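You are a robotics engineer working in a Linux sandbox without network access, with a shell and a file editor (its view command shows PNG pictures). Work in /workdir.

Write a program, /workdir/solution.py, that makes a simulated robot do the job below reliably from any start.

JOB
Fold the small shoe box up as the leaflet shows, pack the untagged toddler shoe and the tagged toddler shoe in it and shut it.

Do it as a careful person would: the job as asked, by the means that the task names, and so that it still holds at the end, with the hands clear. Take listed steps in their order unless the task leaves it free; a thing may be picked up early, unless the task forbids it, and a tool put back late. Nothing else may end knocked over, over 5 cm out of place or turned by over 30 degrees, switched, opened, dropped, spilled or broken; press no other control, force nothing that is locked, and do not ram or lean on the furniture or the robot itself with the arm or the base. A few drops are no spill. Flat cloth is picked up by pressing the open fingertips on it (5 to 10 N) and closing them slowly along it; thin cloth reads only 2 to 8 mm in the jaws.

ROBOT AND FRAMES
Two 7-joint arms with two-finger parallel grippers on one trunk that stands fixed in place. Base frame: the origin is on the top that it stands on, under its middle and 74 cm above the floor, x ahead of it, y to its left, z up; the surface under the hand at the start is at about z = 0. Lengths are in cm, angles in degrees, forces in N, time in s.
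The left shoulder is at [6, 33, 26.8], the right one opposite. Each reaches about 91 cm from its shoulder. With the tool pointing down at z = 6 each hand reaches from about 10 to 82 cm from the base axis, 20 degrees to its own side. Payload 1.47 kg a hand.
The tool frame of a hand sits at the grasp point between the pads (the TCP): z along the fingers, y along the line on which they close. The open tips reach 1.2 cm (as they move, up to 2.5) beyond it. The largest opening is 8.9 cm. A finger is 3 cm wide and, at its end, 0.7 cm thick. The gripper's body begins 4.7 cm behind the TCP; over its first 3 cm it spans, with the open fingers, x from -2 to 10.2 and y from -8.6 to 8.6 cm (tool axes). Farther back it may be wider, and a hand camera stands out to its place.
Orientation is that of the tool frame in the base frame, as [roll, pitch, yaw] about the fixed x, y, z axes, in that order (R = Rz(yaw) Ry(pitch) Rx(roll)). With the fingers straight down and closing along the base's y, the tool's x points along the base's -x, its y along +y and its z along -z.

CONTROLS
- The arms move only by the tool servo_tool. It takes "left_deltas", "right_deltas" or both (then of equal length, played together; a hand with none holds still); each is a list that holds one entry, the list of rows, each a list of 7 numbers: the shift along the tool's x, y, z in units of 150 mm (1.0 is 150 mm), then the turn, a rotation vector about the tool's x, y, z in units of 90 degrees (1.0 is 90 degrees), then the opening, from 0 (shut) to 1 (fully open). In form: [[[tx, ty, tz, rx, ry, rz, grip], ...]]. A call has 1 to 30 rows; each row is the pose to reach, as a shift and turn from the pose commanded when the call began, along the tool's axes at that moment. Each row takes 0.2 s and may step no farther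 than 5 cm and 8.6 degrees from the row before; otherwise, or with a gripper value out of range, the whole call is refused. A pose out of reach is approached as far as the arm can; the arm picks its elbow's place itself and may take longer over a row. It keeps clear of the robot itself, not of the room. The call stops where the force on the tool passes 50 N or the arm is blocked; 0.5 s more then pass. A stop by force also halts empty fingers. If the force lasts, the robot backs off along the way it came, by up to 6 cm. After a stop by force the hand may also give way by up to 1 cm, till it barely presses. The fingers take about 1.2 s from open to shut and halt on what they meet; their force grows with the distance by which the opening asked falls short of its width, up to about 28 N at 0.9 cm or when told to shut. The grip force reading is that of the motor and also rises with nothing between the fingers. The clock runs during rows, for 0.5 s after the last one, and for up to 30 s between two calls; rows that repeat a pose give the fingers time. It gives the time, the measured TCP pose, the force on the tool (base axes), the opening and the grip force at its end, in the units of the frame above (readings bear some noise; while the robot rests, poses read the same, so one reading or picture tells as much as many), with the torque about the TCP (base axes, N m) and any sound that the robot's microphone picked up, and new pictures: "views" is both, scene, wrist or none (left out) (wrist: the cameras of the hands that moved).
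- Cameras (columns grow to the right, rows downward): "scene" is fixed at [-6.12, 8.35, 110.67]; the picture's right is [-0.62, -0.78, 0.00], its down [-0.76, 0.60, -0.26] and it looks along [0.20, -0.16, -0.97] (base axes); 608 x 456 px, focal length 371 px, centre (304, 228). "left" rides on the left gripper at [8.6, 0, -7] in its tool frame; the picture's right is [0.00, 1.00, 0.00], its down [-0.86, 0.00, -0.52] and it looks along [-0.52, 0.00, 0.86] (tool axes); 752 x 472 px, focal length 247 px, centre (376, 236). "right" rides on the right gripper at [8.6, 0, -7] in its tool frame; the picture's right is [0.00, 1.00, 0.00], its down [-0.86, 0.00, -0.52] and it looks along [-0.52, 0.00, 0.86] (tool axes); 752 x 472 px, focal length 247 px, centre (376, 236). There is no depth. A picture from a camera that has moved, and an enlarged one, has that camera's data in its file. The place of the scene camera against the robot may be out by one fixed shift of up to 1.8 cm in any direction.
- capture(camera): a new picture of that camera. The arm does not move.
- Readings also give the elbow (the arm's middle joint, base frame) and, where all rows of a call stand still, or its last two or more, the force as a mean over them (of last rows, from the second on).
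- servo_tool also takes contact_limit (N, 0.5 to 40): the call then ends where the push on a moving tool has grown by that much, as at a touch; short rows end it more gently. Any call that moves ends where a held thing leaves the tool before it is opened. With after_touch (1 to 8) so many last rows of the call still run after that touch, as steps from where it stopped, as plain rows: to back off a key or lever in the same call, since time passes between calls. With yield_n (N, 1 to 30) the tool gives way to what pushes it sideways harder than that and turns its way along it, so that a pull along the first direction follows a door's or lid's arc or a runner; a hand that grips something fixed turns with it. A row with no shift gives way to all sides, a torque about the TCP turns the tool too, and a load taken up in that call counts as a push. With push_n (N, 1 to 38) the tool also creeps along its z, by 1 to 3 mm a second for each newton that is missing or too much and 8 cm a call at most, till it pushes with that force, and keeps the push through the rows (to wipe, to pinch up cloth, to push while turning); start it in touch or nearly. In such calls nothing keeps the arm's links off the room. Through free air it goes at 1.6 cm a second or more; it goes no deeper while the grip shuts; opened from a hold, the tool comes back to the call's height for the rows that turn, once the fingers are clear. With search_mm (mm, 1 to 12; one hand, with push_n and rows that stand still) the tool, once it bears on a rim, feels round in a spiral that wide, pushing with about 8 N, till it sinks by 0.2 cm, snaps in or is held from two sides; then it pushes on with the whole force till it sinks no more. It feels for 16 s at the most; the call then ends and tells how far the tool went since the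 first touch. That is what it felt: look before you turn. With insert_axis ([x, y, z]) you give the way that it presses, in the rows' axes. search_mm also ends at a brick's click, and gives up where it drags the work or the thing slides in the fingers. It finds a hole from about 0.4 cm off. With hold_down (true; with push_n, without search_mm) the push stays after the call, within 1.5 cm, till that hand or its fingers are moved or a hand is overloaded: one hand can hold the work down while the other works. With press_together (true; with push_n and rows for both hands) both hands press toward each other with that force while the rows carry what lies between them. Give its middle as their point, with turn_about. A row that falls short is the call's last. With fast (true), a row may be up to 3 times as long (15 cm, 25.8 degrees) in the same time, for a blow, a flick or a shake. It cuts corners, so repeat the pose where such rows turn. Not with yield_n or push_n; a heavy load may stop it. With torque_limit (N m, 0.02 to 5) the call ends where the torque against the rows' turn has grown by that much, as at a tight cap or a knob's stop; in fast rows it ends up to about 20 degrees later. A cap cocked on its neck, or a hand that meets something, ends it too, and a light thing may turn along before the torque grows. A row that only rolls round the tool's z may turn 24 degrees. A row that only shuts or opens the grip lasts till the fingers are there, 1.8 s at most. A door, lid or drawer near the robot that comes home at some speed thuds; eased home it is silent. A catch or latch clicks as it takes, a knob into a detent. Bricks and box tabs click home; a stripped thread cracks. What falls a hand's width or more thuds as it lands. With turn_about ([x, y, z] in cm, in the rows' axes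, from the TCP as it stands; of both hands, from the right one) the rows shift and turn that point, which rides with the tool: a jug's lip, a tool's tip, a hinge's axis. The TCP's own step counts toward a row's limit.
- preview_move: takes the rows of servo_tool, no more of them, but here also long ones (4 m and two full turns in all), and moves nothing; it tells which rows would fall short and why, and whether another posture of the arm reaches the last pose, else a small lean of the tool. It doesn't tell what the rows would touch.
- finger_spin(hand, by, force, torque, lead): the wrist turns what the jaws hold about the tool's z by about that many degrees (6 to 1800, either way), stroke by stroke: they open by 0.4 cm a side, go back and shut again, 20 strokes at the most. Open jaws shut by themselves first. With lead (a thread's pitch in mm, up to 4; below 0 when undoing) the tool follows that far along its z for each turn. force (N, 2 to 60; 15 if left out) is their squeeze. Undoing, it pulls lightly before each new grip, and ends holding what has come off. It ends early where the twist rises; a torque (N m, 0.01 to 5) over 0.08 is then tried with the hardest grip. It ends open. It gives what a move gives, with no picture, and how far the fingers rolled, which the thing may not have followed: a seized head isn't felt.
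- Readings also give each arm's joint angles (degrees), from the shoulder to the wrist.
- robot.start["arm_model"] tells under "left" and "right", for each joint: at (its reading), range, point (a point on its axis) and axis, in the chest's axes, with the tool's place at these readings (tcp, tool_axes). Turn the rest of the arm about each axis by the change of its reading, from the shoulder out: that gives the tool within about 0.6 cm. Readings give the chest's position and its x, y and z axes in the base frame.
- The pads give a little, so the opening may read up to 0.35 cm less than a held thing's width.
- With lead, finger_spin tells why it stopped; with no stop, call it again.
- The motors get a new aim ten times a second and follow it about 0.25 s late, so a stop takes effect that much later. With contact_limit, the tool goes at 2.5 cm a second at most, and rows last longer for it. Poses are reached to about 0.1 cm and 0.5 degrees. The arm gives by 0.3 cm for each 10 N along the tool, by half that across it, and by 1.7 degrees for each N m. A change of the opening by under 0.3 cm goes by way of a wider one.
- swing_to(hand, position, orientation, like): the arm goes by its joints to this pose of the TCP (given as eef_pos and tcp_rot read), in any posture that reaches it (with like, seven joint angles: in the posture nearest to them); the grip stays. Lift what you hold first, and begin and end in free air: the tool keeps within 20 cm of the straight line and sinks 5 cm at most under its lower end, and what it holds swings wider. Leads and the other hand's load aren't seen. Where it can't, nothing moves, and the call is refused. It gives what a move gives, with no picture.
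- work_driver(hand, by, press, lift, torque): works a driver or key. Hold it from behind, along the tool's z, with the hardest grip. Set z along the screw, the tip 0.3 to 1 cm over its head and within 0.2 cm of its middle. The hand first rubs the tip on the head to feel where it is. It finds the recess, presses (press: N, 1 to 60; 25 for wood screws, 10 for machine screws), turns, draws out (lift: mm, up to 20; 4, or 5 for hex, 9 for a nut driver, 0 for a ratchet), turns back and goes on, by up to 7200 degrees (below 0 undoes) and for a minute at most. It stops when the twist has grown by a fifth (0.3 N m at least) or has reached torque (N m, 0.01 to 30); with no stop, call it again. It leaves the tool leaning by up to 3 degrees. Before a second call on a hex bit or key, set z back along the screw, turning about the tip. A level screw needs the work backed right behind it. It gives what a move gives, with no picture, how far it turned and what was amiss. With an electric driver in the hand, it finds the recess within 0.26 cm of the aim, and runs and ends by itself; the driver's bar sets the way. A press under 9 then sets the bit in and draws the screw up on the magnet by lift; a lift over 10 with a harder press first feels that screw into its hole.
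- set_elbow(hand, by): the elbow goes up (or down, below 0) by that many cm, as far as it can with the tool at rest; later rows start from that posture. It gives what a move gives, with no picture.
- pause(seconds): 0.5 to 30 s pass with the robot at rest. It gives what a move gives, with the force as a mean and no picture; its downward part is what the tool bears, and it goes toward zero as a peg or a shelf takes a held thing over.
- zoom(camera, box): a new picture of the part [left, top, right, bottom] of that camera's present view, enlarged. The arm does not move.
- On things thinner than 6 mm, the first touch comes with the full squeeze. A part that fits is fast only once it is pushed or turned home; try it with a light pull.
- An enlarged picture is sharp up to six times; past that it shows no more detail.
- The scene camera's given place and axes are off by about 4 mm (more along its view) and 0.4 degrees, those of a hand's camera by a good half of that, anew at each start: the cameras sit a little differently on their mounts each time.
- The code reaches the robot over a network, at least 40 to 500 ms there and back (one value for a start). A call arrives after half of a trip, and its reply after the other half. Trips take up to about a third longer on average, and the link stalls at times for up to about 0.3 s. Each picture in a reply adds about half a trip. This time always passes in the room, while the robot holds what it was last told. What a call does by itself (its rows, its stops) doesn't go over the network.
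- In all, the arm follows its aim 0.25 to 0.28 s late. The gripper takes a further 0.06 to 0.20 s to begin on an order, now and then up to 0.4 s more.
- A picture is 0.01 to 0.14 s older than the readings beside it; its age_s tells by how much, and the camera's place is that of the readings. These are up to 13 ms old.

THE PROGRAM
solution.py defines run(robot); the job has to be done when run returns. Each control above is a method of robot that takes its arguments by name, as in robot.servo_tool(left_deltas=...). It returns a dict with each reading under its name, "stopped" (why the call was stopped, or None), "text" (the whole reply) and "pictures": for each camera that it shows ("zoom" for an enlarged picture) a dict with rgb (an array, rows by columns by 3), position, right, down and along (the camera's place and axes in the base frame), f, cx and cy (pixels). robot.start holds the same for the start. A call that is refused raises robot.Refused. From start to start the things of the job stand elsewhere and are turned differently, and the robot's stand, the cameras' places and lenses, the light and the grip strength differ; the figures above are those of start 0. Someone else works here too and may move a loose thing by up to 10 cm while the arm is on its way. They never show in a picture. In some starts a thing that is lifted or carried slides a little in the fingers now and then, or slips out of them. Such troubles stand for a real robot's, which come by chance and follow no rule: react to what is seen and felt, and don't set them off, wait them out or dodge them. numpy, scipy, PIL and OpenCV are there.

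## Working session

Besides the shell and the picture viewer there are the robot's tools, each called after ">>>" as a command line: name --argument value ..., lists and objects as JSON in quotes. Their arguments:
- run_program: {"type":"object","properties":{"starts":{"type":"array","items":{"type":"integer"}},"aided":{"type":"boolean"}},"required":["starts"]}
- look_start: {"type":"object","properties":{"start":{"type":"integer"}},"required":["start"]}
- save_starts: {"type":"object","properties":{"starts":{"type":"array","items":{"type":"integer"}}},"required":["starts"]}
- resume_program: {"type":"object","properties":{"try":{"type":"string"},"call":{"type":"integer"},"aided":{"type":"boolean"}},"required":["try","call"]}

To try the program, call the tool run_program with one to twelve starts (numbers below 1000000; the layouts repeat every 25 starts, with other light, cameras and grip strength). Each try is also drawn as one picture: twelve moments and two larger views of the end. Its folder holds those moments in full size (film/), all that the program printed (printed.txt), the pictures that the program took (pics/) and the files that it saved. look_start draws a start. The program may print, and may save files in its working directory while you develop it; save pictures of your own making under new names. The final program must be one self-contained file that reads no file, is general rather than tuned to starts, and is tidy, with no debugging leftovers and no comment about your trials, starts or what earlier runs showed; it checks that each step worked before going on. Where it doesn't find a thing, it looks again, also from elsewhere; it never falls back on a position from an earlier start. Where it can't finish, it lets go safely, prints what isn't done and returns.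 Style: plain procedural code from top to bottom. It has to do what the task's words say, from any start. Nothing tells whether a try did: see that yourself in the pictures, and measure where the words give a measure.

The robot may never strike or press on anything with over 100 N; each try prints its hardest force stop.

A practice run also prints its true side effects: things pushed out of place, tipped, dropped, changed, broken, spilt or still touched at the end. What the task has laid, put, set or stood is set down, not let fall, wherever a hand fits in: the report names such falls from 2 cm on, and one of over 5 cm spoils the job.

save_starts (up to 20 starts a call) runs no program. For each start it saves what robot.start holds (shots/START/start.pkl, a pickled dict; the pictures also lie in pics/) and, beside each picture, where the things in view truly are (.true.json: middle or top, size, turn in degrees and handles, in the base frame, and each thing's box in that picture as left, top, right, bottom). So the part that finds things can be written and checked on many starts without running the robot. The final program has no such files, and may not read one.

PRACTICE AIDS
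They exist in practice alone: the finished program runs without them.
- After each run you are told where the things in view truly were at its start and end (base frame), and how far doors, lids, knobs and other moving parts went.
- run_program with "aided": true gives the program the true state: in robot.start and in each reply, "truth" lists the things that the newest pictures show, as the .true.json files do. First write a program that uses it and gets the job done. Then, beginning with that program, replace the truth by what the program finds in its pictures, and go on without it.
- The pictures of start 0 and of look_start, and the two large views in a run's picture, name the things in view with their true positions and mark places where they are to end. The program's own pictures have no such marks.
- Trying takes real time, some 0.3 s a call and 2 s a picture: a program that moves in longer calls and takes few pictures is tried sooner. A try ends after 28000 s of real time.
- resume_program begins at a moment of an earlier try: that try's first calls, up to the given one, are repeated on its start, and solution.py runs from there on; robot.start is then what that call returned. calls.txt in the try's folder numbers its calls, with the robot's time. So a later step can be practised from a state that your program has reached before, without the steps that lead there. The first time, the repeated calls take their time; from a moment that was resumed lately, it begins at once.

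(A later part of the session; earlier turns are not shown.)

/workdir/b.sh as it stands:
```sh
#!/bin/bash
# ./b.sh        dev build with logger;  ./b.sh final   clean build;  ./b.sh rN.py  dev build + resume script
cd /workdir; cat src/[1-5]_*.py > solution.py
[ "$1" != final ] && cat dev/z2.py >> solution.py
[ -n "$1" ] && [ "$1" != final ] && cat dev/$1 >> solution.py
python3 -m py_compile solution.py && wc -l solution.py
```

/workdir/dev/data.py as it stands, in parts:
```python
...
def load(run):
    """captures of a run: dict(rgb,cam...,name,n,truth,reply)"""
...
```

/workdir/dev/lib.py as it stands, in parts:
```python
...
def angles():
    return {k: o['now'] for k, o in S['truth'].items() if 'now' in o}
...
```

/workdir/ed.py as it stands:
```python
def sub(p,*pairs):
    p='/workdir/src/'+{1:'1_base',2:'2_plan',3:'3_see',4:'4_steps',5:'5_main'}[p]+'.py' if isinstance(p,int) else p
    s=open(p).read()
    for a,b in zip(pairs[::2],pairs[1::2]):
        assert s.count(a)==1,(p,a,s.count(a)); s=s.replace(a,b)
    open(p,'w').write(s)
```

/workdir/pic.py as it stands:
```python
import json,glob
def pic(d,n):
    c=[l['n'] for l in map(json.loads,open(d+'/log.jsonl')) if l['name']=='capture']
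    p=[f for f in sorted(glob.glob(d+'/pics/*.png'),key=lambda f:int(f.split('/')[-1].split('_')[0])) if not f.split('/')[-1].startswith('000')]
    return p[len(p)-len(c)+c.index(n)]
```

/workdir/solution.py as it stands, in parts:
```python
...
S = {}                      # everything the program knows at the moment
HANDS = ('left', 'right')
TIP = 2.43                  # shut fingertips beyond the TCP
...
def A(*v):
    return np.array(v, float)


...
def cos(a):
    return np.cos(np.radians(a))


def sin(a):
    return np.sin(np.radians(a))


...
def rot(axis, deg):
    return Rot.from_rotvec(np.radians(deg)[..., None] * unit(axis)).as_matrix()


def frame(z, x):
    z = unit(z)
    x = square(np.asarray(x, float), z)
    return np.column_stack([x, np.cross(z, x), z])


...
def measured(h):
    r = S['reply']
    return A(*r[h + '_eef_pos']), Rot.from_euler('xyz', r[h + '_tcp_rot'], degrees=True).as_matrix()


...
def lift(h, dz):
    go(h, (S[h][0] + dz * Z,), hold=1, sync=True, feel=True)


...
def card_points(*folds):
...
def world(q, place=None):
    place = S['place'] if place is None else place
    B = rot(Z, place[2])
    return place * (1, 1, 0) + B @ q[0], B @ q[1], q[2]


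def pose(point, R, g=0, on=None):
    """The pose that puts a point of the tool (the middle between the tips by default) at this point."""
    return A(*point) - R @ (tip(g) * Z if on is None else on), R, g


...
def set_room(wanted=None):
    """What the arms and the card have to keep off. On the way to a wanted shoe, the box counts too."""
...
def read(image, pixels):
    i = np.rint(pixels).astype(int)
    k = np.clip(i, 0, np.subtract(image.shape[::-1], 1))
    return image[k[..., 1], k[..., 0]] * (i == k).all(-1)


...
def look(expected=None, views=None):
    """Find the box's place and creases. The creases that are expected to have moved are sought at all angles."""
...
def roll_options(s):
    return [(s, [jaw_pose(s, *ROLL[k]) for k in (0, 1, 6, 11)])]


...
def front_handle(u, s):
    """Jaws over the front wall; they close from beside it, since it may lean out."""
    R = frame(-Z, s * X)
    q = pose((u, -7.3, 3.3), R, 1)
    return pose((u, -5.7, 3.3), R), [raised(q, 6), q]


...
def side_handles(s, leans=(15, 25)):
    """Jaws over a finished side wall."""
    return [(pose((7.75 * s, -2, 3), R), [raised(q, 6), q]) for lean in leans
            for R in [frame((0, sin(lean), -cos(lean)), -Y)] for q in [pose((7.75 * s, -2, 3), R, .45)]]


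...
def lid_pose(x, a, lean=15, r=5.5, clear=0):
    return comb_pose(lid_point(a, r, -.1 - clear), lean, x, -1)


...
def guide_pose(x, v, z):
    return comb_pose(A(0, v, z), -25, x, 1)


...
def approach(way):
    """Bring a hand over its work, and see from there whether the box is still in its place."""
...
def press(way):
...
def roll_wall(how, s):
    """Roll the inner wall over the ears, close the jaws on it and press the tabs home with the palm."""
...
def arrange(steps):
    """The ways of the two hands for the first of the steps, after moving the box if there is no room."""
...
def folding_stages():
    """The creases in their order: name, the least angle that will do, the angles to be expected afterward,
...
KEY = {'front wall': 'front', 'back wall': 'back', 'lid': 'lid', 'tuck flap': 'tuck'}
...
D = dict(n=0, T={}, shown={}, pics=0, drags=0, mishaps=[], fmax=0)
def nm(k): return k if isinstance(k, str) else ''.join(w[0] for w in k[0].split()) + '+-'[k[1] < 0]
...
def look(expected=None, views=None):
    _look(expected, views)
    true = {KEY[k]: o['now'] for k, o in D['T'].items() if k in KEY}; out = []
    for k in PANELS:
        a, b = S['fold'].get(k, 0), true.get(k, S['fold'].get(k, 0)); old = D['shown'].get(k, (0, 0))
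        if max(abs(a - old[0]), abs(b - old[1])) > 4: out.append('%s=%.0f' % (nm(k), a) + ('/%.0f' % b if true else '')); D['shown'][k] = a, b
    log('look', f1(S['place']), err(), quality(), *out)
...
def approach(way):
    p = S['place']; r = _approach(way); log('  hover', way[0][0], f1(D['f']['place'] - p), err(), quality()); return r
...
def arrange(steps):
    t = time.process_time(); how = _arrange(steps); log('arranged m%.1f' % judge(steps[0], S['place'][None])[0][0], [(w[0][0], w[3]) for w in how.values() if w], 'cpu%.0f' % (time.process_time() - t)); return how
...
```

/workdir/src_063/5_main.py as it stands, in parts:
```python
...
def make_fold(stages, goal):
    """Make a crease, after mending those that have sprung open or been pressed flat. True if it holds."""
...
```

```bash
cd /workdir && ls runs/063_start19/pics | head -30 | tr '\n' ' '; cat mont.py | head -30; cat src/1_base.py
```

```text
000_left.json 000_left.png 000_right.json 000_right.png 000_scene.json 000_scene.png 007_left.json 007_left.png 009_right.json 009_right.png 014_right.json 014_right.png 017_right.json 017_right.png 025_left.json 025_left.png 038_left.json 038_left.png 043_right.json 043_right.png 053_left.json 053_left.png 054_right.json 054_right.png 061_left.json 061_left.png 064_right.json 064_right.png 067_right.json 067_right.png import sys,glob,cv2,numpy as np
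from pic import pic
# mont.py [run] name[:x0,y0,x1,y1] ... -> m.png
a=sys.argv[1:]; d=sorted(glob.glob('/workdir/runs/*'))[-1]

T=[]
for s in a:
    if s[0]=='@': d=sorted(glob.glob('/workdir/runs/*%s'%s[1:]))[-1]; continue
    n,*c=s.split(':'); f=n if '/' in n else pic(d,int(n[1:])) if n[0]=='n' else glob.glob(d+'/**/%s*.png'%n,recursive=True)[0]; im=cv2.imread(f)
    if c: x0,y0,x1,y1=map(int,c[0].split(',')); im=im[y0:y1,x0:x1]
    k=min(500/im.shape[1],380/im.shape[0]) if sum(x[0]!='@' for x in a)>1 else 1000/im.shape[1]; im=cv2.resize(im,None,fx=k,fy=k,interpolation=cv2.INTER_AREA if k<1 else cv2.INTER_CUBIC)
    cv2.putText(im,n[-14:],(4,14),0,.45,(255,255,0)); T.append(im)
W=max(t.shape[1] for t in T); H=max(t.shape[0] for t in T); n=min(len(T),2 if len(T)<=4 else 3)
M=np.zeros((H*((len(T)+n-1)//n),W*n,3),np.uint8)
for i,t in enumerate(T): M[i//n*H:i//n*H+t.shape[0],i%n*W:i%n*W+t.shape[1]]=t
cv2.imwrite('/workdir/m.png',M)
"""Fold a shoe box from its flat blank, pack two toddler shoes in it and shut it.

The hand cameras map the table and follow the box by fitting a model of its panels. For each step the
program judges where the two arms have room, drags the box there if need be, makes the fold and looks
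at the result.
"""
import re
from contextlib import suppress

import cv2
import numpy as np
from scipy.optimize import minimize
from scipy.spatial.transform import Rotation as Rot

S = {}                      # everything the program knows at the moment
HANDS = ('left', 'right')
TIP = 2.43                  # shut fingertips beyond the TCP
OPEN = 8.88
RANDOM = np.random.default_rng(1)


class Stuck(Exception):
    """The job cannot be carried on."""


    """A step went wrong: the hands let go, and it is tried anew."""


# ---------------------------------------------------------------- geometry

def A(*v):
    return np.array(v, float)


X, Y, Z = np.eye(3)


def cos(a):
    return np.cos(np.radians(a))


def sin(a):
    return np.sin(np.radians(a))


def norm(v):
    return np.linalg.norm(v, axis=-1, keepdims=True)


def dot(a, b):
    return (a * b).sum(-1, keepdims=True)


def unit(v):
    return np.asarray(v, float) / (norm(v) + 1e-9)


def square(v, z):
    return unit(v - dot(v, z) * z)


def wrap(a):
    return (a + 180) % 360 - 180


def rot(axis, deg):
    return Rot.from_rotvec(np.radians(deg)[..., None] * unit(axis)).as_matrix()


def frame(z, x):
    z = unit(z)
    x = square(np.asarray(x, float), z)
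    return np.column_stack([x, np.cross(z, x), z])


def turn(Ra, Rb):
    return Rot.from_matrix(Ra.T @ Rb).as_rotvec()


def tip(g):
    """How far the fingertips reach beyond the TCP at the opening g."""
    return -3.2 + np.sqrt(5.7 ** 2 - (g * OPEN / 2 - .85) ** 2)


# ---------------------------------------------------------------- robot calls

def other(h):
    return HANDS[h == 'left']


def measured(h):
    r = S['reply']
    return A(*r[h + '_eef_pos']), Rot.from_euler('xyz', r[h + '_tcp_rot'], degrees=True).as_matrix()


def joints(h):
    return A(*S['reply'][h + '_joint angles'])


def force(h):
    return A(*S['reply'].get(h + '_mean force', S['reply'][h + '_wrist_force']))


def width(h):
    return S['reply'][h + '_width']


def call(name, **kw):
    r = getattr(S['robot'], name)(**kw)
    if 'left_eef_pos' in r:
        S['reply'] = r
    S['clicks'] += (r.get('heard') or '').count('click')
    return r


def go(h, *path, v=4., w=8., hold=0, sync=False, feel=False, resume=True, **kw):
    """Lead a hand through poses (position, axes, opening; None keeps a value), v cm and w degrees a row.
    If it is held up, that gives False where it was to feel its way, and else ends the step."""
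    rows, a = [], S[h]
    for goal in path:
        b = [old if new is None else new for old, new in zip(a, (*goal, None, None))]
        d = turn(a[1], b[1])
        n = int(max(np.linalg.norm(b[0] - a[0]) / v, np.degrees(np.linalg.norm(d)) / w)) + 1
        rows += [(a[0] + (b[0] - a[0]) * t, a[1] @ Rot.from_rotvec(d * t).as_matrix(), a[2] + (b[2] - a[2]) * t)
                 for t in np.arange(1, n + 1) / n]
        a = b
    rows += rows[-1:] * hold
    while rows:
        p0, R0, _ = S[h]
        deltas = [[*(R0.T @ (p - p0) / 15).tolist(), *(turn(R0, R) / (np.pi / 2)).tolist(), float(np.clip(g, 0, 1))]
                  for p, R, g in rows[:30]]
        try:
            r = call('servo_tool', views='none', **{h + '_deltas': [deltas]}, **kw)
        except S['robot'].Refused as refusal:
            raise Again(str(refusal))
        why = r['stopped'] or ''
        if 'held thing left' in why and S['load'] != h:
            rows = rows[max(int(re.search(r'row (\d+)', why)[1]) - 2, 0):]
            S[h] = *measured(h), rows[0][2]
            if not resume:
                return False
            if S['holder'] and S['holder'][0] != h:         # any stop takes the other hand's push away
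                bear_down()
            continue
        S[h], rows = rows[:30][-1], rows[30:]
        if 'as far as the arm can' in r['text'] and norm(measured(h)[0] - S[h][0]) > 1.5:
            why = why or 'out of reach'
        if why or 'push_n' in kw or (sync and not rows):
            S[h] = *measured(h), S[h][2]
        if why and not feel:
            raise Again('the %s hand was held up: %s' % (h, why))
        if why:
            return False
    return True


def bear_down():
    """Bring the push of the hand that holds the box down up to its mark."""
    h, push = S['holder']
    for _ in range(4):
        missing = push - force(h)[2]
        if missing > 3:
            go(h, (S[h][0] - missing / 28 * Z,), v=.25, hold=2)


def grip(h, g, hold=2):
    go(h, (None, None, g), hold=hold)


def lift(h, dz):
    go(h, (S[h][0] + dz * Z,), hold=1, sync=True, feel=True)
```

```bash
cd /workdir && sed -n 75,347p src/2_plan.py | cut -c1-200
```

```text
          (0, 1.3, -12.5, 4), (0, -1.3, -12.5, 4), (-4.3, 0, -10.2, 2.3), (9.2, 0, -8.3, 2.4), (5.8, 0, -11, 1.3),
          (0, 0, -18.5, 4.2), (0, 0, -24.7, 4.8))
RADII = np.r_[BALLS[:, 3], 5.5, 6, 6, 6.5, 8, 6.5]      # then four on the forearm, the elbow and the upper arm
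WRIST, ELBOW = 14, 18
CORNER = A(-40, -90, 0)
GRID = np.stack(np.meshgrid(np.arange(130), np.arange(190), indexing='ij'), -1) + CORNER[:2]


def distances(mask):
    outside, inside = (cv2.distanceTransform(m.astype(np.uint8), cv2.DIST_L2, 5) for m in (~mask, mask))
    return outside - inside - .5 + mask


def disc(x, y, r):
    return norm(GRID - (x, y))[..., 0] - r


def field(things, out=np.float32(99)):
    """Distance to the nearest of the things (footprint distances, height) on a 1 cm grid."""
    for d, top in things:
        d, up = np.float32(d[..., None]), np.arange(70, dtype=np.float32) - np.float32(top)
        out = np.minimum(out, np.where(up > 0, np.hypot(np.maximum(d, 0), up), d))
    return out


def footprint(shoe):
    d = (GRID - shoe['place'][:2]) @ rot(Z, shoe['place'][2])[:2, :2]
    return np.hypot(np.maximum(np.abs(d[..., 0]) - 3.7, 0), d[..., 1]) - 2.3


def set_room(wanted=None):
    """What the arms and the card have to keep off. On the way to a wanted shoe, the box counts too."""
    things = [(footprint(shoe), 5.5) for shoe in S['shoes'] if shoe is not wanted and not in_box(shoe)]
    if wanted and S['fold'].get('front') and not in_box(wanted):
        for corners in panels(S['fold']).values():
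            mask = np.zeros(GRID.shape[:2], np.uint8)
            cv2.fillPoly(mask, [np.int32(placed(S['place'][None], corners)[0] - CORNER + .5)[:, 1::-1]], 1)
            things += [(distances(mask > 0), corners[:, 2].max())] * bool(corners[:, 2].max() > 1)
    S['loose'] = field(things + [(S['wall'] - GRID[..., 1], 200)], S['fixed'])
    S['room'] = field([(disc(0, 0, 3), 200), (disc(0, 0, 5.5), 10), (disc(6, 0, 4), 9)], S['loose'])


def from_box(shoe):
    """A shoe's place in the box frame."""
    d = shoe['place'] - S['place']
    return A(*d[:2] @ rot(Z, S['place'][2])[:2, :2], wrap(d[2]))


def lane_place(v):
    return A(*placed(S['place'][None], v * Y[None])[0, 0, :2], S['place'][2])


def in_box(shoe):
    return 'lane' in shoe or (S['fold'].get(('outer', -1), 0) > 70 and (np.abs(from_box(shoe)[:2]) < 5).all())


def gap(P, name='room'):
    i = np.clip(P - CORNER + .5, 0, (129, 189, 69)).astype(int)
    return S[name][i[..., 0], i[..., 1], i[..., 2]]


def base_gap(P, h, r=6.8, top=30):
    return np.hypot(norm(P[..., :2] - SHOULDER[h][:2])[..., 0], np.maximum(P[..., 2] - top, 0)) - r


def card_room(places, pts):
    """Flat card slides under the robot's feet; raised card has to keep off them."""
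    high = placed(places, pts[pts[:, 2] > .6])
    return np.minimum(gap(placed(places, pts), 'loose').min(1), np.min([gap(high), *[base_gap(high, h) for h in HANDS]], 0).min(1, initial=99))


def arm_balls(h, P, R, g, elbow, wrist):
    b = BALLS[:, :3].copy()
    b[:5] += g * A((0, 0, -1), (0, 4.2, -1), (0, -4.2, -1), (0, 3.6, -2.2), (0, -3.6, -2.2))
    links = [wrist + (elbow - wrist) * t for t in (0, .25, .5, .75, 1)] + [(elbow + SHOULDER[h]) / 2]
    return np.concatenate([P[..., None, :] + b @ np.swapaxes(R, -1, -2), np.stack(links, -2)], -2)


def free_room(h, balls):
    near = balls[..., :WRIST + 2, :]
    shoulder = norm(near - SHOULDER[other(h)] - 4 * Z)[..., 0] - 14.5
    shoulder[..., :WRIST] = np.minimum(shoulder[..., :WRIST], norm(near[..., :WRIST, :] - SHOULDER[h])[..., 0] - 9)
    bases = (np.min([base_gap(near, h, 5.5), base_gap(near, other(h)), shoulder], 0) - RADII[:WRIST + 2]).min(-1)
    return np.minimum(np.minimum((gap(balls) - RADII).min(-1), bases), (S['wall'] - 12.5 - balls[..., ELBOW, 1]) * 2)


def apart(a, b):
    d = norm(a[..., 1:, None, :] - b[..., None, 1:, :])[..., 0] - RADII[1:, None] - RADII[1:]
    return d.min((-1, -2))


def reach(h, P, R, g, swivel):
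    """Margin, wrist roll and body spheres of an arm at tool poses, its elbow swung out by swivel."""
    z = R[..., 2]
    flange = P - 24.68 * z - SHOULDER[h]
    m = square(flange * (1, 1, 0), z)
    for _ in range(4):
        wrist = flange - 7.6 * m
        D, a = norm(wrist), unit(wrist)
        n = square(Z, a)
        n = n * cos(swivel) + np.cross(a, n) * sin(swivel)
        upper = np.arccos(np.clip((D * D - 346.5) / (59.54 * D), -1, 1))
        fore = np.arccos(np.clip((D * D + 346.5) / (70.22 * D), -1, 1)) + .2225
        f = a * np.cos(fore) - n * np.sin(fore)
        f = f - dot(f, z) * z
        m = square(f * np.sign(dot(f, m)) + .15 * m, z)
    balls = arm_balls(h, P, R, g, SHOULDER[h] + 29.77 * (a * np.cos(upper) + n * np.sin(upper)), SHOULDER[h] + wrist)
    roll = np.arctan2(dot(m, R[..., 1]), dot(m, R[..., 0]))[..., 0]
    bend = 11 * dot(f, m) - .4          # a straight wrist makes the whole arm swing round
    return np.minimum(np.min([D - 14.5, 63 - D, wrist[..., :1] + D / 4, bend], 0)[..., 0], free_room(h, balls)), roll, balls


def path_room(h, P, R, g, swivel):
    """The same over paths (the last axis but the coordinates), on which the wrist cannot flip."""
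    m, roll, balls = reach(h, P, R, g, swivel)
    roll = np.degrees(np.abs(np.unwrap(roll))).max(-1)
    return np.minimum(np.minimum(m.min(-1), (170 - roll) / 5), 3) - abs(swivel) / 40, balls


def ways(h, places, options):
    """For each option (what, key poses) and swivel: margins and body spheres at the places."""
    out = []
    for option in options[h] if isinstance(options, dict) else options:
        keys = option[1]
        P, R = placed(places, A(*[q[0] for q in keys]), A(*[q[1] for q in keys]))
        out += [(*path_room(h, P, R, max(q[2] for q in keys), swivel), (h, *option, swivel)) for swivel in (0, -30, 30)]
    return out


def judge(step, places):
    """The best margin of a step (card, options of the working hand, of the holding hand) at each
    place, and the ways of the two hands that give it."""
    card, work, aid = step
    limit = card_room(places, card) + 1.5
    best, how = np.full(len(places), -99.), np.empty(len(places), object)
    ok = np.flatnonzero(limit > 0)
    for h in HANDS:
        helpers = ways(other(h), places[ok], aid)
        for m, balls, way in ways(h, places[ok], work):
            for m2, balls2, way2 in helpers or [(m, None, None)]:
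                both = np.minimum(np.minimum(m, m2), limit[ok])
                k = np.flatnonzero(both > np.maximum(best[ok], -2))
                both = both[k]
                if aid:
                    both = np.minimum(both, apart(balls[k], balls2[k, -1:]).min(1))
                up = both > best[ok[k]]
                best[ok[k[up]]] = both[up]
                how[ok[k[up]]] = dict(work=way, aid=way2)
    return best, how


# ---------------------------------------------------------------- moving the arms through the room

def forward(h, q):
    """Tool pose, and points on and directions of the joint axes, at joint angles q."""
    m = S['model'][h]
    R, t, points, axes = np.broadcast_to(np.eye(3), (*q.shape[:-1], 3, 3)), 26.8 * Z, [], []
    for k in range(7):
        p, Q = A(*m['point'][k]), rot(m['axis'][k], q[..., k] - m['at'][k])
        points.append(R @ p + t)
        axes.append(R @ A(*m['axis'][k]))
        t, R = t + (R @ (p - Q @ p)[..., None])[..., 0], R @ Q
    return R @ A(*m['tcp']) + t, R @ A(*m['tool_axes']).T, A(*points), A(*axes)


def solve(h, q, p, R, elbow, weights):
    """From joint angles q on, seek those of a tool pose, drawing the elbow to a place with these weights."""
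    low, high = A(*S['model'][h]['range']).T
    for weight in weights:
        P, Q, points, axes = forward(h, q)
        e = np.r_[(p - P) / 30, Rot.from_matrix(R @ Q.T).as_rotvec(), weight * (elbow - points[3]) / 30]
        J = np.vstack([np.cross(axes, P - points).T / 30, axes.T,
                       weight * np.cross(axes, points[3] - points).T / 30 * (np.arange(7) < 3)])
        d = np.linalg.solve(J.T @ J + 1e-3 * np.eye(7), J.T @ e)
        q = np.clip(q + np.degrees(d) * min(1, .4 / (np.abs(d).max() + 1e-9)), low + 1, high - 1)
    return q, np.linalg.norm(e[:6])


def posture(h, p, R, swivel):
    balls = reach(h, p, R, 0, swivel)[2]
    wrist = balls[WRIST] - SHOULDER[h]
    turned = -np.sign(SHOULDER[h][1]) * np.degrees(np.arctan2(wrist[1], wrist[0]))
    found = [solve(h, A(turned, 0, 0, 120, 0, 60, roll), p, R, balls[ELBOW], [1] * 25 + [1e-3] * 10) for roll in (-110, 110)]
    return min(found, key=lambda f: 100 * f[1] + (abs(f[0][2]) + abs(f[0][4])) / 90)[0]


def posture_above(h, q):
    """Joint angles near q that hold the tool higher, above the walls of the box."""
    p, R = forward(h, q)[:2]
    return solve(h, q, p + np.clip(26 - p[2], 0, 11) * Z, R, Z, [0] * 6)[0]


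def body(h, q):
    P, R, points, _ = forward(h, q)
    return arm_balls(h, P, R, S[h][2], points[3], points[5])


def posture_room(h, q):
    """Clearances of an arm from the room, the card, the table and the other arm, and of the shoe it holds."""
    b = body(h, q)
    card = placed(S['place'][None], card_points(S['fold']))[0]
    card = card[card[:, 2] > 1]
    near = norm(b[:, :WRIST, None] - card)[..., 0].min(-1, initial=99)
    load = np.min([gap(b[:, 0]), b[:, 0, 2], near[:, 0]], 0) - (8.5 if S['load'] == h else 0)
    return np.stack([free_room(h, b), (near - RADII[:WRIST]).min(-1), (b[..., 2] - RADII).min(-1) - 2,
                     apart(b, body(other(h), joints(other(h)))), load], -1)


def swing(h, q):
    """Take an arm to joint angles, in shorter steps where the robot refuses the long one."""
    p, R = forward(h, q)[:2]
    try:
        stopped = call('swing_to', hand=h, position=p.tolist(), like=q.tolist(),
                       orientation=Rot.from_matrix(R).as_euler('xyz', degrees=True).tolist())['stopped']
    except S['robot'].Refused as refusal:
        if np.abs(q - joints(h)).max() < 25:
            raise Again(str(refusal))
        swing(h, (q + joints(h)) / 2)
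        return swing(h, q)
    S[h] = *measured(h), S[h][2]
    if stopped or (S['load'] == h and width(h) < 1.5):
        raise Again('the %s arm met something or lost its load' % h)


def transfer(h, goal, swivel=0):
    """Take a hand by its joints to a pose in free air, round whatever is in the way, keeping a load low."""
    if abs(goal[2] - S[h][2]) > .01:
        grip(h, goal[2], 0)
    q0, q1 = joints(h), posture(h, goal[0], goal[1], swivel)
    low, high = A(*S['model'][h]['range']).T
    m0, m1 = posture_room(h, A(q0, q1)) - .3
    t = np.linspace(0, 1, 9)[:, None]
    part = np.r_[t, t + 1, t + 2] / 3
    enough = np.minimum(2.2, np.minimum(m0 + 5 * part ** 2, m1 + 5 * (1 - part) ** 2))
    best, straight, arched = (np.inf,), np.linspace(q0, q1, 4), A(q0, posture_above(h, q0), posture_above(h, q1), q1)
    for n, spread in enumerate((0, 0, 10, 6, 20, 12, 30, 20, 40, 30, 20, 12, 8, 5, 3)):
        around = (straight, arched)[n % 2] if n < 10 else best[3]
        via = around + RANDOM.normal(0, spread, (40 if spread else 1, 4, 7)) * A(0, 1, 1, 0)[:, None]
        if n:
            via[:, 1:3] = np.clip(via[:, 1:3], np.maximum(low + 3, (-180, -52, -180, 30, -100, 0, -180)), high - 8)
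        q = (via[:, :3, None] * (1 - t) + via[:, 1:, None] * t).reshape(-1, 7)
        room = posture_room(h, q).reshape(len(via), *enough.shape)
        lack = np.maximum(enough - room, 0)
        height = forward(h, q)[0][:, 2].reshape(len(via), -1).max(1) if S['load'] == h else 0
        cost = lack.max((1, 2)) + lack.sum((1, 2)) / 12 + 1e-4 * np.abs(np.diff(via, axis=1)).sum((1, 2)) + height / 50
        k = np.argmin(cost)
        if cost[k] < best[0]:
            best = cost[k], via[k, 1:] if n or np.abs(q1 - q0).max() > 90 else [q1], (np.minimum(enough, 0) - room[k]).max(), via[k]
        if not lack[k].any() and (S['load'] != h or not n):
            break
    if best[2] > 1 or m1[0] < -2.5:
        raise Again('no free way for the %s arm' % h)
    for q in best[1]:
        if np.abs(q - joints(h)).max() > 1:
            swing(h, q)


def way_balls(way, places=None):
    h, _, keys, swivel = way
    P, R = placed(S['place'][None] if places is None else places, A(*[q[0] for q in keys]), A(*[q[1] for q in keys]))
    return reach(h, P, R, max(q[2] for q in keys), swivel)[2].reshape(-1, len(RADII), 3)


def park(h, balls):
    """Take an idle arm out of the way of the other one, whose body will pass through these spheres."""
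    now = body(h, joints(h))
    if apart(now, balls).min() > 6:
        return
    spots = [(SHOULDER[h] * (1, 1, 0) + r * out + z * Z, frame(-Z, out)) for z in (38, 50) for r in (24, 34)
             for a in range(-100, 101, 25) for out in [A(cos(a), sin(a), 0)]]
    m, _, there = reach(h, A(*[q[0] for q in spots]), A(*[q[1] for q in spots]), 1, 0)
    score = np.minimum(np.minimum(m, 3), apart(there[:, None], balls).min(1) / 3) + np.minimum(m, 0) * 5 - norm(there - now).mean((1, 2)) / 100
    transfer(h, (*spots[np.argmax(score)], S[h][2]))
```

```bash
cd /workdir && cat dev/s12.py | head -30; cat off.sh; cat ed.py; ls -la runs/063_start16/fixed.npz runs/063_start16/S0458.pkl; sed -n 455,460p runs/063_start16/calls.txt | cut -c1-120; python3 lt.py 062_start56 538 556 lr back lid w+ be- o+ t+ i+ box | cut -c1-200
```

```text
d=rundir(sys.argv[1]); restore(d,int(sys.argv[2]))
step=closing_step(); t=time.time()
print(route([step],box_handles()),time.time()-t)
g,m=good_places(step); print(len(g), (judge(step,g)[0]>0).sum(), [judge(step,p[None])[0][0] for p in g[:6]])
print([drag_room(RIM_HANDLES,card_points(S['fold']),S['place'],p[None])[0] for p in g[:6]])
print([in_box(s) for s in S['shoes']], box_handles() is RIM_HANDLES)
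#!/bin/bash
cd /workdir; f=/tmp/o_$$.py; cat src/[1-5]_*.py dev/sim.py dev/$1 > $f; shift; OMP_NUM_THREADS=1 OPENBLAS_NUM_THREADS=1 python3 $f "$@"
def sub(p,*pairs):
    p='/workdir/src/'+{1:'1_base',2:'2_plan',3:'3_see',4:'4_steps',5:'5_main'}[p]+'.py' if isinstance(p,int) else p
    s=open(p).read()
    for a,b in zip(pairs[::2],pairs[1::2]):
        assert s.count(a)==1,(p,a,s.count(a)); s=s.replace(a,b)
    open(p,'w').write(s)
-rw-r--r-- 1 agent agent  29132 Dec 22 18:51 runs/063_start16/S0458.pkl
-rw-r--r-- 1 agent agent 457800 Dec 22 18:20 runs/063_start16/fixed.npz
455 835.7 s servo_tool
456 836.9 s servo_tool
457 836.9 s capture
458 837.0 s capture
459 839.4 s swing_to
460 840.9 s swing_to
538 t1043 r3 l(4.0,-5.7,3.2) F(-1,-1,-0) w0.2 r(-8.1,3.1,5.8) F(1,-3,13) w0.0 back=91 lid=-1 w+=? be-=105 o+=39 t+=-1 i+=? box=-0.0,-0.1,0.1,1  
539 t1044 l3 l(4.0,-5.7,3.2) F(-0,-0,-1) w3.1 r(-8.1,3.1,5.8) F(1,-3,13) w0.0 back=91 lid=-1 w+=? be-=105 o+=39 t+=-1 i+=? box=-0.0,-0.1,0.1,1  
540 t1046 l3 l(3.9,-5.7,10.3) F(0,1,0) w3.1 r(-8.1,3.1,5.8) F(1,-4,13) w0.0 back=91 lid=-1 w+=89 be-=106 o+=? t+=? i+=45 box=-0.1,-0.0,0.1,1  
541 t1047 l1 l(3.9,-5.7,11.5) F(0,0,-0) w8.8 r(-8.2,3.1,5.8) F(1,-3,13) w0.0 back=91 lid=-3 w+=89 be-=105 o+=? t+=? i+=45 box=-0.1,-0.0,0.1,1  
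542 t1049 sw l(12.0,-18.6,24.3) F(0,-0,0) w8.8 r(-8.2,3.1,5.8) F(-1,-3,13) w0.0 back=91 lid=-2 w+=89 be-=105 o+=? t+=? i+=? box=-0.1,-0.0,0.1,1  
543 t1051 sw l(20.6,-4.1,10.4) F(0,0,0) w8.8 r(-8.2,3.1,5.8) F(-0,-5,13) w0.0 back=91 lid=-2 w+=? be-=106 o+=39 t+=-1 i+=45 box=-0.1,-0.0,0.1,0  
544 t1053 sw l(23.3,1.7,13.7) F(-0,0,1) w8.8 r(-8.2,3.1,5.8) F(-1,-3,13) w0.0 back=92 lid=-2 w+=89 be-=106 o+=? t+=-1 i+=45 box=-0.1,-0.0,0.1,0  
545 t1054 l2 l(23.3,1.7,13.7) F(0,-0,0) w8.8 r(-8.2,3.1,5.8) F(0,-3,12) w0.0 back=92 lid=-2 w+=89 be-=106 o+=? t+=-1 i+=45 box=-0.1,-0.0,0.1,0  
547 t1056 l6 l(23.3,2.1,5.6) F(1,-1,-0) w8.8 r(-8.2,3.1,5.8) F(-0,-4,12) w0.0 back=92 lid=-2 w+=? be-=106 o+=39 t+=-1 i+=45 box=-0.1,-0.0,0.1,0  
548 t1062 l23 l(11.9,1.8,6.4) F(5,-1,3) w8.6 r(-8.2,3.2,5.7) F(0,-1,13) w0.0 back=? lid=-4 w+=131 be-=109 o+=64 t+=2 i+=64 box=-0.4,-0.3,0.1,-2  
549 t1065 l16 l(6.8,1.8,6.5) F(2,0,5) w4.0 r(-8.2,3.2,5.7) F(-1,0,13) w0.0 back=? lid=-6 w+=172 be-=112 o+=86 t+=3 i+=83 box=-0.4,-0.3,0.1,-3  
550 t1069 l11 l(6.9,1.8,2.6) F(1,3,12) w4.2 r(-8.2,3.7,4.5) F(-0,-1,1) w0.0 back=91 lid=? w+=136 be-=168 o+=90 t+=39 i+=132 box=0.0,-1.1,0.3,0  
551 t1071 l9 l(7.7,1.8,2.2) F(-3,2,10) w4.1 r(-8.2,3.6,4.5) F(-1,-3,1) w0.0 back=91 lid=? w+=139 be-=122 o+=90 t+=54 i+=126 box=0.6,-1.1,0.6,0  
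552 t1074 l8 l(7.8,1.8,1.6) F(3,9,22) w4.1 r(-8.3,3.7,4.5) F(-2,-2,-0) w0.0 back=91 lid=? w+=142 be-=109 o+=90 t+=55 i+=124 box=0.7,-1.2,0.5,0  
553 t1075 l4 l(7.7,1.6,1.4) F(4,9,29) w4.1 r(-8.2,3.7,4.5) F(-2,-1,-0) w0.0 back=83 lid=? w+=? be-=128 o+=90 t+=66 i+=114 box=0.6,-1.5,0.6,1  
554 t1077 l5 l(7.7,1.5,1.3) F(3,12,35) w4.2 r(-8.1,3.6,4.6) F(-2,-2,0) w0.0 back=83 lid=? w+=? be-=136 o+=90 t+=79 i+=101 box=0.6,-1.6,0.6,1  
555 t1079 l9 l(7.9,1.8,2.2) F(1,1,-0) w4.2 r(-8.2,3.7,4.5) F(-2,-1,1) w0.0 back=84 lid=? w+=? be-=123 o+=90 t+=80 i+=100 box=0.9,-1.2,1.1,1  
556 t1081 l5 l(7.8,-1.6,9.4) F(0,1,-1) w4.2 r(-8.2,3.7,4.5) F(0,-1,1) w0.0 back=84 lid=? w+=123 be-=98 o+=90 t+=80 i+=101 box=0.9,-4.6,8.2,1  
```

```bash
cd /workdir && python3 - <<'EOF'
from ed import sub
sub(4,"""    aside = 2 * clear + 2 * cos(max(S['fold'].get(('back ear', s), 0), 90))
    return pose(A(7.75 * s, 5.7, .09) + rot(X, a) @ A(aside * s, 5.7 + clear, 2), R, 0, A(-.4, .7 * s, TIP))""",
"""    aside = 2 * clear + 2 * cos(max(S['fold'].get(('back ear', s), 0), 90))
    return pose(A(7.75 * s, 5.7, .09) + rot(X, a) @ A(aside * s, 5.7 + clear, 2), R, 0, A(0, .7 * s, TIP))""",
"""def tuck_push(q, v):
    \"\"\"The hand that held the front wall by the grip q, risen so that its body meets the tuck flap.\"\"\"
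    return q[0] + A(0, v + 5.7, 7.7), q[1], .35


def first_roll_options(s):
    q, keys = front_handle(4 * s, s)
    return [(q, keys + [tuck_push(q, 4)] + roll_options(s)[0][1])]
""","""def tuck_push(s, v):
    \"\"\"The rear edge of the shut fingers at v, as high as the tuck flap of the upright lid.\"\"\"
    return pose((4 * s, v, 16.5), frame((0, sin(5), -cos(5)), -Y), 0, A(-1.5, 0, TIP))


def first_roll_options(s):
    q, keys = front_handle(4 * s, s)
    return [(q, keys + roll_options(s)[0][1])]


def second_roll_options(s):
    return [(s, [tuck_push(s, -4), tuck_push(s, 9)] * (S['fold'].get('lid', 0) > -6) + roll_options(s)[0][1])]
""",
"""    go(b, world(tuck_push(q, -5.7)), v=2.5)
    go(b, world(tuck_push(q, 4)), v=1, hold=5)
    go(b, world(tuck_push(q, -6)), v=2, hold=1, sync=True)
    S['fold']['lid'] = -12
""","""    lift(b, 7)


def bend_lid_back(how, s):
    \"\"\"Push the lid back by its tuck flap, so that its wing stays out of the way of the roll.\"\"\"
    h, _ = approach(how['work'])
    go(h, world(tuck_push(s, 9)), v=1, hold=5)
    go(h, world(tuck_push(s, -4)), v=2, hold=1, sync=True)
    S['fold']['lid'] = -9
""",
'''    """Stand the back wall up by its ear on side s, hold the box down there and bend the lid back out of the way."""''','''    """Stand the back wall up by its ear on side s, and hold the box down there."""''',
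"""        press(how['aid'])
    h, loose""","""        press(how['aid'])
        if S['fold']['lid'] > -6:
            bend_lid_back(how, s)
    h, loose""",
"""    go(h, *[world(lid_pose(x, a)) for a in range(110, 131, 10)], v=.4, hold=5)
    go(g, *[world(guide_pose(y, *k)) for k in ((-10, 5.3), (-12, 11), (-11, 15.5))], v=1.5)
    go(h, world(lid_pose(x, 143)), v=.3, hold=5)
""","""    go(h, *[world(lid_pose(x, a)) for a in (110, 120, 130, 137, 143)], v=.4, hold=5)
    go(g, *[world(guide_pose(y, *k)) for k in ((-10, 5.3), (-12, 11), (-11, 15.5))], v=1.5)
""")
sub(4,"""    return [(s, [tuck_push(s, -4), tuck_push(s, 9)] * (S['fold'].get('lid', 0) > -6) + roll_options(s)[0][1])]""",
"""    return [(s, [tuck_push(s, -4), tuck_push(s, 9), *roll_options(s)[0][1]])]""")
sub(5,"step = card_points(G | half), roll_options(s), side_handles(-s)","step = card_points(G | half), second_roll_options(s), side_handles(-s)",
"'back': 88, 'lid': -12}","'back': 88, 'lid': -5}")
EOF
cat > mkr.py <<'EOF'
# mkr.py RUN PKL -> dev/rstate.py
import sys,glob,base64,zlib
d=sorted(glob.glob('/workdir/runs/*'+sys.argv[1]))[-1]
open('/workdir/dev/rstate.py','w').write('''
import base64, io
def restore(robot):
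    S.update(pickle.loads(base64.b64decode(%r)))
    S['fixed'] = np.float32(np.load(io.BytesIO(base64.b64decode(%r)))['fixed'])
    S.update(robot=robot, reply=robot.start)
    for h in HANDS: S[h] = *measured(h), S[h][2]
    set_room()
def truth(*names):
    T = {nm(KEY[k]): o['now'] for k, o in D['T'].items() if k in KEY}
    return ' '.join('%%s=%%.0f' %% (n, T.get(n, -99)) for n in names)
''' % (base64.b64encode(open(d+'/S%04d.pkl'%int(sys.argv[2]),'rb').read()).decode(), base64.b64encode(open(d+'/fixed.npz','rb').read()).decode()))
EOF
python3 mkr.py 063_start16 458
cat > dev/x1.py <<'EOF'
_go = go
def go(h, *path, **k):
    if len(path) == 9 and k.get('v') == .4:
        for q in path[:-1]: _go(h, q, v=.4)
        path = path[-1:]
    return _go(h, *path, **k)
def _run(robot):
    restore(robot)
    look({('outer', 1): 40, ('inner', 1): 43})
    stages = folding_stages()
    how = arrange([s[3] for s in stages[11:14]])
    roll_wall(how, 1)
    print(truth('back', 'lid', 'be-', 'w+', 'o+', 't+', 'i+'), S['clicks'])
EOF
cat dev/rstate.py dev/x1.py > dev/r1.py; ./b.sh r1.py; python3 - <<'EOF'
import re
s=open('/workdir/solution.py').read()
g={}; exec(s,g)
g['S'].update(fold={})
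print([(k,x[0],x[4].__name__) for k,x in enumerate(g['folding_stages']())][9:])
EOF
```

```text
1803 solution.py
[(9, ('wing', -1), 'fold_over'), (10, ('outer', 1), 'raise_flap'), (11, ('outer', 1), 'roll_wall'), (12, ('outer', -1), 'raise_flap'), (13, ('outer', -1), 'roll_wall')]
```

>>> resume_program --try "063_start16" --call 456 --aided true

```text
start 16: the program ran to its end; ended at 890 s after 38 calls; force stops 0; side effects: baby box front is still touched; picture: runs/064_start16/film.png
truly, at the start (base frame, cm): small shoe box middle [9.9, 14.4, 0.1], turned -91.0 degrees; untagged toddler shoe middle [29.5, 39.5, 2.6], turned -13.0 degrees; tagged toddler shoe middle [20.9, -26.8, 2.6], turned 100.0 degrees; packed blue carton middle [54.7, 51.5, 11.0], turned -92.0 degrees; small shoe box tuck flap middle [36.1, 13.9, 0.1], turned to -0.0 degrees (shut 90.0, open 0.0); small shoe box right lid wing middle [27.6, 4.4, 0.1], turned to 0.0 degrees (shut 90.0, open 0.0); packed blue carton middle [54.5, 52.0, 3.7], turned -87.0 degrees; small shoe box lid middle [27.6, 14.1, 0.1], turned to -0.0 degrees (shut 90.0, open 0.0); small shoe box right back ear middle [18.5, 3.8, 0.1], turned to 0.0 degrees (shut 90.0, open 0.0); small shoe box back wall middle [18.9, 14.2, 0.1], turned to -0.0 degrees (shut 90.0, open 0.0); small shoe box left lid wing middle [27.9, 23.7, 0.1], turned to 0.0 degrees (shut 90.0, open 0.0); box leaflet middle [44.3, -28.3, 13.3], turned -96.0 degrees; small shoe box left back ear middle [18.9, 24.6, 0.1], turned to 0.0 degrees (shut 90.0, open 0.0); small shoe box right outer wall middle [9.8, 3.1, 0.1], turned to -0.0 degrees (shut 90.0, open 0.0); small shoe box right inner wall middle [9.7, -3.8, 0.1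], turned to 0.0 degrees (shut 90.0, open 0.0)
truly, at the end (base frame, cm): small shoe box middle [35.5, 19.8, 0.1], turned 98.0 degrees; untagged toddler shoe middle [27.1, 55.7, 2.6], turned -29.0 degrees; small shoe box inside top [35.1, 19.7, 0.2], turned 98.0 degrees; tagged toddler shoe middle [24.7, -17.8, 2.6], turned 122.0 degrees; small shoe box front wall middle [41.1, 20.5, 3.3], turned to 90.1 degrees (shut 90.0, open 0.0); small shoe box right front ear middle [37.6, 27.9, 3.2], turned to 90.7 degrees (shut 90.0, open 0.0); small shoe box left back ear middle [27.9, 11.0, 2.7], turned to 93.3 degrees (shut 90.0, open 0.0); small shoe box left front ear middle [39.6, 12.4, 3.2], turned to 90.8 degrees (shut 90.0, open 0.0); small shoe box left inner wall middle [37.4, 4.8, 3.3], turned to 87.1 degrees (shut 90.0, open 0.0); small shoe box left outer wall middle [36.9, 8.6, 0.1], turned to 0.1 degrees (shut 90.0, open 0.0); small shoe box right outer wall middle [34.1, 30.2, 2.1], turned to 39.1 degrees (shut 90.0, open 0.0); small shoe box left wall top middle [37.4, 5.2, 0.1], turned to 1.1 degrees (shut 90.0, open 0.0); small shoe box right wall top middle [33.7, 32.9, 4.3], turned to 2.9 degrees (shut 90.0, open 0.0); small shoe box right inner wall middle [33.7, 33.3, 7.6], turned to 42.7 degrees (shut 90.0, open 0.0); small shoe box back wall middle [26.6, 18.6, 0.2], turned to 2.0 degrees (shut 90.0, open 0.0); small shoe box left lid wing middle [18.8, 10.5, 2.9], turned to 94.8 degrees (shut 90.0, open 0.0)
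truly, parts that move: small shoe box tuck flap turns from 90 (shut) to 0 (open) degrees: -0 at the start, -0 to 131 on the way, 73.7 at the end; small shoe box right lid wing turns from 90 (shut) to 0 (open) degrees: 0 at the start, 0 to 166.8 on the way, 90.5 at the end; small shoe box lid turns from 90 (shut) to 0 (open) degrees: -0 at the start, -4.5 to 0.4 on the way, -1.5 at the end; small shoe box right back ear turns from 90 (shut) to 0 (open) degrees: 0 at the start, 0 to 162.9 on the way, 92.9 at the end; small shoe box back wall turns from 90 (shut) to 0 (open) degrees: -0 at the start, -0.2 to 19 on the way, 2 at the end; small shoe box left lid wing turns from 90 (shut) to 0 (open) degrees: 0 at the start, -0.1 to 165.5 on the way, 94.8 at the end; small shoe box left back ear turns from 90 (shut) to 0 (open) degrees: 0 at the start, 0 to 162.6 on the way, 93.3 at the end; small shoe box right outer wall turns from 90 (shut) to 0 (open) degrees: -0 at the start, -0.1 to 79.3 on the way, 39.1 at the end
Traceback (most recent call last):
  File "solution.py", line 1776, in run
    try: _run(robot)
         ~~~~^^^^^^^
  File "solution.py", line 1802, in _run
    roll_wall(how, 1)
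    ~~~~~~~~~^^^^^^^^
  File "solution.py", line 1212, in roll_wall
    raise_back(how, -s)
    ~~~~~~~~~~^^^^^^^^^
  File "solution.py", line 1195, in raise_back
    check_prop(h, 1.5)
    ~~~~~~~~~~^^^^^^^^
  File "solution.py", line 1177, in check_prop
    raise Again('the finger slid off the back ear')
<run_path>.Again: the finger slid off the back ear

calls 38 pics 6 drags 0 cpu 4 []
```

```bash
cd /workdir; cat runs/064_start16/log.txt | cut -c1-150; python3 lt.py 064_start16 14 38 lr back lid tuck w- be- box | cut -c1-190
```

```text
2 t837   view_of 28.7,18.6 32 r338 w13 d0.06
8 t846   view_of 28.7,18.6 35 r349 w22 d0.06
12 t851 look 35.4,19.7,97.8 err(-0.1,-0.1,0.4) r438 w33 d0.05 front=85/86 tuck=74/74 fe+=91/91 be+=92/93 w+=90/90 o+=43/40 i+=41/43 fe-=91/91 be-=93/9
12 t851 arranged m2.1 [('l', 0), ('r', 0)] cpu0
17 t859   hover l 0.1,-0.0,0.1 err(0.0,-0.1,0.3) r137 w3 d0.08
26 t872   hover r -0.1,-0.1,-0.2 err(-0.1,-0.1,0.0) r129 w1 d0.07
38 t890 END
14 t856 sw l(0.6,-4.9,17.9) F(0,-1,-0) w8.8 r(-25.4,11.1,35.5) F(0,0,-0) w2.7 back=-0 lid=? tuck=? w-=? be-=93 box=0.1,-0.1,0.1,0  
15 t858 sw l(4.0,-7.4,9.3) F(1,-0,1) w8.8 r(-25.4,11.1,35.5) F(1,1,0) w2.7 back=-0 lid=? tuck=? w-=? be-=93 box=0.1,-0.1,0.1,0  
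16 t859 l2 l(4.0,-7.4,9.3) F(0,0,1) w8.8 r(-25.4,11.1,35.5) F(0,-1,0) w2.7 back=-0 lid=? tuck=? w-=? be-=93 box=0.1,-0.1,0.1,0  
18 t861 l5 l(4.0,-7.3,3.2) F(0,0,-1) w8.8 r(-25.4,11.1,35.5) F(-1,0,1) w2.7 back=-0 lid=? tuck=? w-=? be-=93 box=0.1,-0.1,0.1,0  
19 t863 l9 l(4.0,-6.2,2.9) F(-0,-1,-0) w1.8 r(-25.4,11.1,35.5) F(-0,-0,1) w2.7 back=-0 lid=? tuck=? w-=? be-=93 box=0.1,-0.1,0.1,0  
20 t865 l4 l(4.0,-5.8,3.2) F(0,0,0) w0.2 r(-25.4,11.1,35.5) F(0,-0,-0) w2.7 back=0 lid=? tuck=? w-=? be-=93 box=0.1,-0.0,0.1,0  
21 t866 r1 l(4.0,-5.8,3.2) F(-0,0,0) w0.2 r(-25.4,11.1,35.5) F(0,-0,-0) w0.0 back=0 lid=? tuck=? w-=? be-=93 box=0.1,-0.1,0.1,0  
22 t868 sw l(4.0,-5.8,3.2) F(-0,-0,0) w0.2 r(-15.8,12.0,26.9) F(1,-0,-0) w0.0 back=0 lid=? tuck=? w-=? be-=93 box=0.1,-0.1,0.1,0  
23 t869 sw l(4.0,-5.8,3.2) F(1,-1,-0) w0.2 r(-10.2,13.0,18.3) F(0,-1,0) w0.0 back=0 lid=? tuck=? w-=95 be-=93 box=0.1,-0.1,0.1,0  
24 t871 sw l(4.0,-5.8,3.2) F(-0,1,-0) w0.2 r(-10.1,13.3,9.1) F(-0,0,0) w0.0 back=0 lid=0 tuck=? w-=95 be-=93 box=0.1,-0.1,0.1,0  
25 t872 r2 l(4.0,-5.8,3.2) F(-0,1,-0) w0.2 r(-10.0,13.2,9.2) F(0,0,-0) w0.0 back=0 lid=0 tuck=? w-=95 be-=93 box=0.1,-0.1,0.1,0  
27 t874 r7 l(4.0,-5.8,3.2) F(0,0,1) w0.2 r(-9.9,13.3,2.1) F(1,0,0) w0.0 back=0 lid=0 tuck=? w-=94 be-=93 box=0.1,-0.1,0.1,0  
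28 t877 r11 l(4.1,-6.1,3.3) F(1,-4,-0) w0.2 r(-7.6,12.5,2.1) F(-2,6,2) w0.0 back=1 lid=-0 tuck=74 w-=113 be-=99 box=0.0,-0.6,0.2,1  
29 t878 r3 l(4.1,-6.1,3.3) F(-0,-4,-1) w0.2 r(-7.7,12.0,3.0) F(-2,5,1) w0.0 back=9 lid=-3 tuck=74 w-=114 be-=99 box=-0.1,-0.5,0.2,1  
30 t879 r3 l(4.1,-6.0,3.3) F(-0,-4,-0) w0.2 r(-7.6,11.3,3.9) F(-1,4,0) w0.0 back=19 lid=-4 tuck=? w-=119 be-=101 box=-0.1,-0.5,0.2,1  
31 t880 r3 l(4.0,-5.9,3.2) F(0,-2,0) w0.2 r(-7.6,10.4,4.7) F(-1,3,1) w0.0 back=14 lid=-2 tuck=? w-=95 be-=103 box=-0.0,-0.3,0.1,0  
32 t881 r3 l(4.0,-5.9,3.2) F(0,-2,0) w0.2 r(-7.6,9.4,5.4) F(-1,3,2) w0.0 back=18 lid=-2 tuck=? w-=95 be-=108 box=-0.0,-0.3,0.1,0  
33 t883 r3 l(4.0,-5.7,3.2) F(-1,-0,-1) w0.2 r(-7.7,8.4,5.7) F(0,-0,0) w0.0 back=2 lid=? tuck=? w-=95 be-=94 box=0.1,-0.0,0.1,-1  
34 t884 r3 l(4.0,-5.8,3.2) F(0,1,-1) w0.2 r(-7.7,7.4,6.0) F(-0,0,0) w0.0 back=2 lid=? tuck=? w-=95 be-=93 box=0.1,-0.1,0.1,0  
35 t885 r3 l(4.0,-5.8,3.2) F(-1,-0,0) w0.2 r(-7.7,6.3,6.2) F(0,0,-1) w0.0 back=2 lid=? tuck=? w-=95 be-=93 box=0.1,-0.1,0.1,0  
36 t886 r3 l(4.0,-5.8,3.2) F(-0,-0,1) w0.2 r(-7.7,5.3,6.1) F(-0,0,0) w0.0 back=2 lid=? tuck=? w-=95 be-=93 box=0.1,-0.1,0.1,0  
37 t888 r5 l(4.0,-5.8,3.2) F(-0,-0,-0) w0.2 r(-7.7,4.3,5.9) F(0,-0,0) w0.0 back=2 lid=? tuck=? w-=95 be-=93 box=0.1,-0.1,0.1,0  
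38 t890 r6 l(4.0,-5.8,3.2) F(0,-0,0) w0.2 r(-7.6,3.8,5.3) F(0,-0,-0) w0.0 back=2 lid=? tuck=? w-=95 be-=93 box=0.1,-0.1,0.1,0  
```

```bash
cd /workdir && python3 - <<'EOF'
from ed import sub
sub(4,"rot(X, a) @ A(aside * s, 5.7 + clear, 2), R, 0, A(0, .7 * s, TIP))","rot(X, a) @ A(aside * s, 5.25 + 1.4 * clear, 1.7), R, 0, A(-.45, .7 * s, TIP))",
"start[0] + 1.1 * rot(X, angles[0]) @ Y","start[0] + 1.5 * rot(X, angles[0]) @ Y",
"short, missing = (angles[0] < 20) - (measured","short, missing = .3 + (angles[0] < 20) - (measured")
EOF
cat > dev/x1.py <<'EOF'
_go = go
def go(h, *path, **k):
    if len(path) == 9 and k.get('v') == .4:
        for q in path[:-1]: _go(h, q, v=.4)
        path = path[-1:]
    return _go(h, *path, **k)
def _run(robot):
    restore(robot)
    look()
    stages = folding_stages()
    for k in (11, 12, 13):
        ok = make_fold(stages, k)
        print(k, ok, truth('back', 'lid', 'tuck', 'w+', 'w-', 'o+', 'o-'), S['clicks'])
        if not ok: break
EOF
cat dev/rstate.py dev/x1.py > dev/r1.py; ./b.sh r1.py
```

```text
1804 solution.py
```

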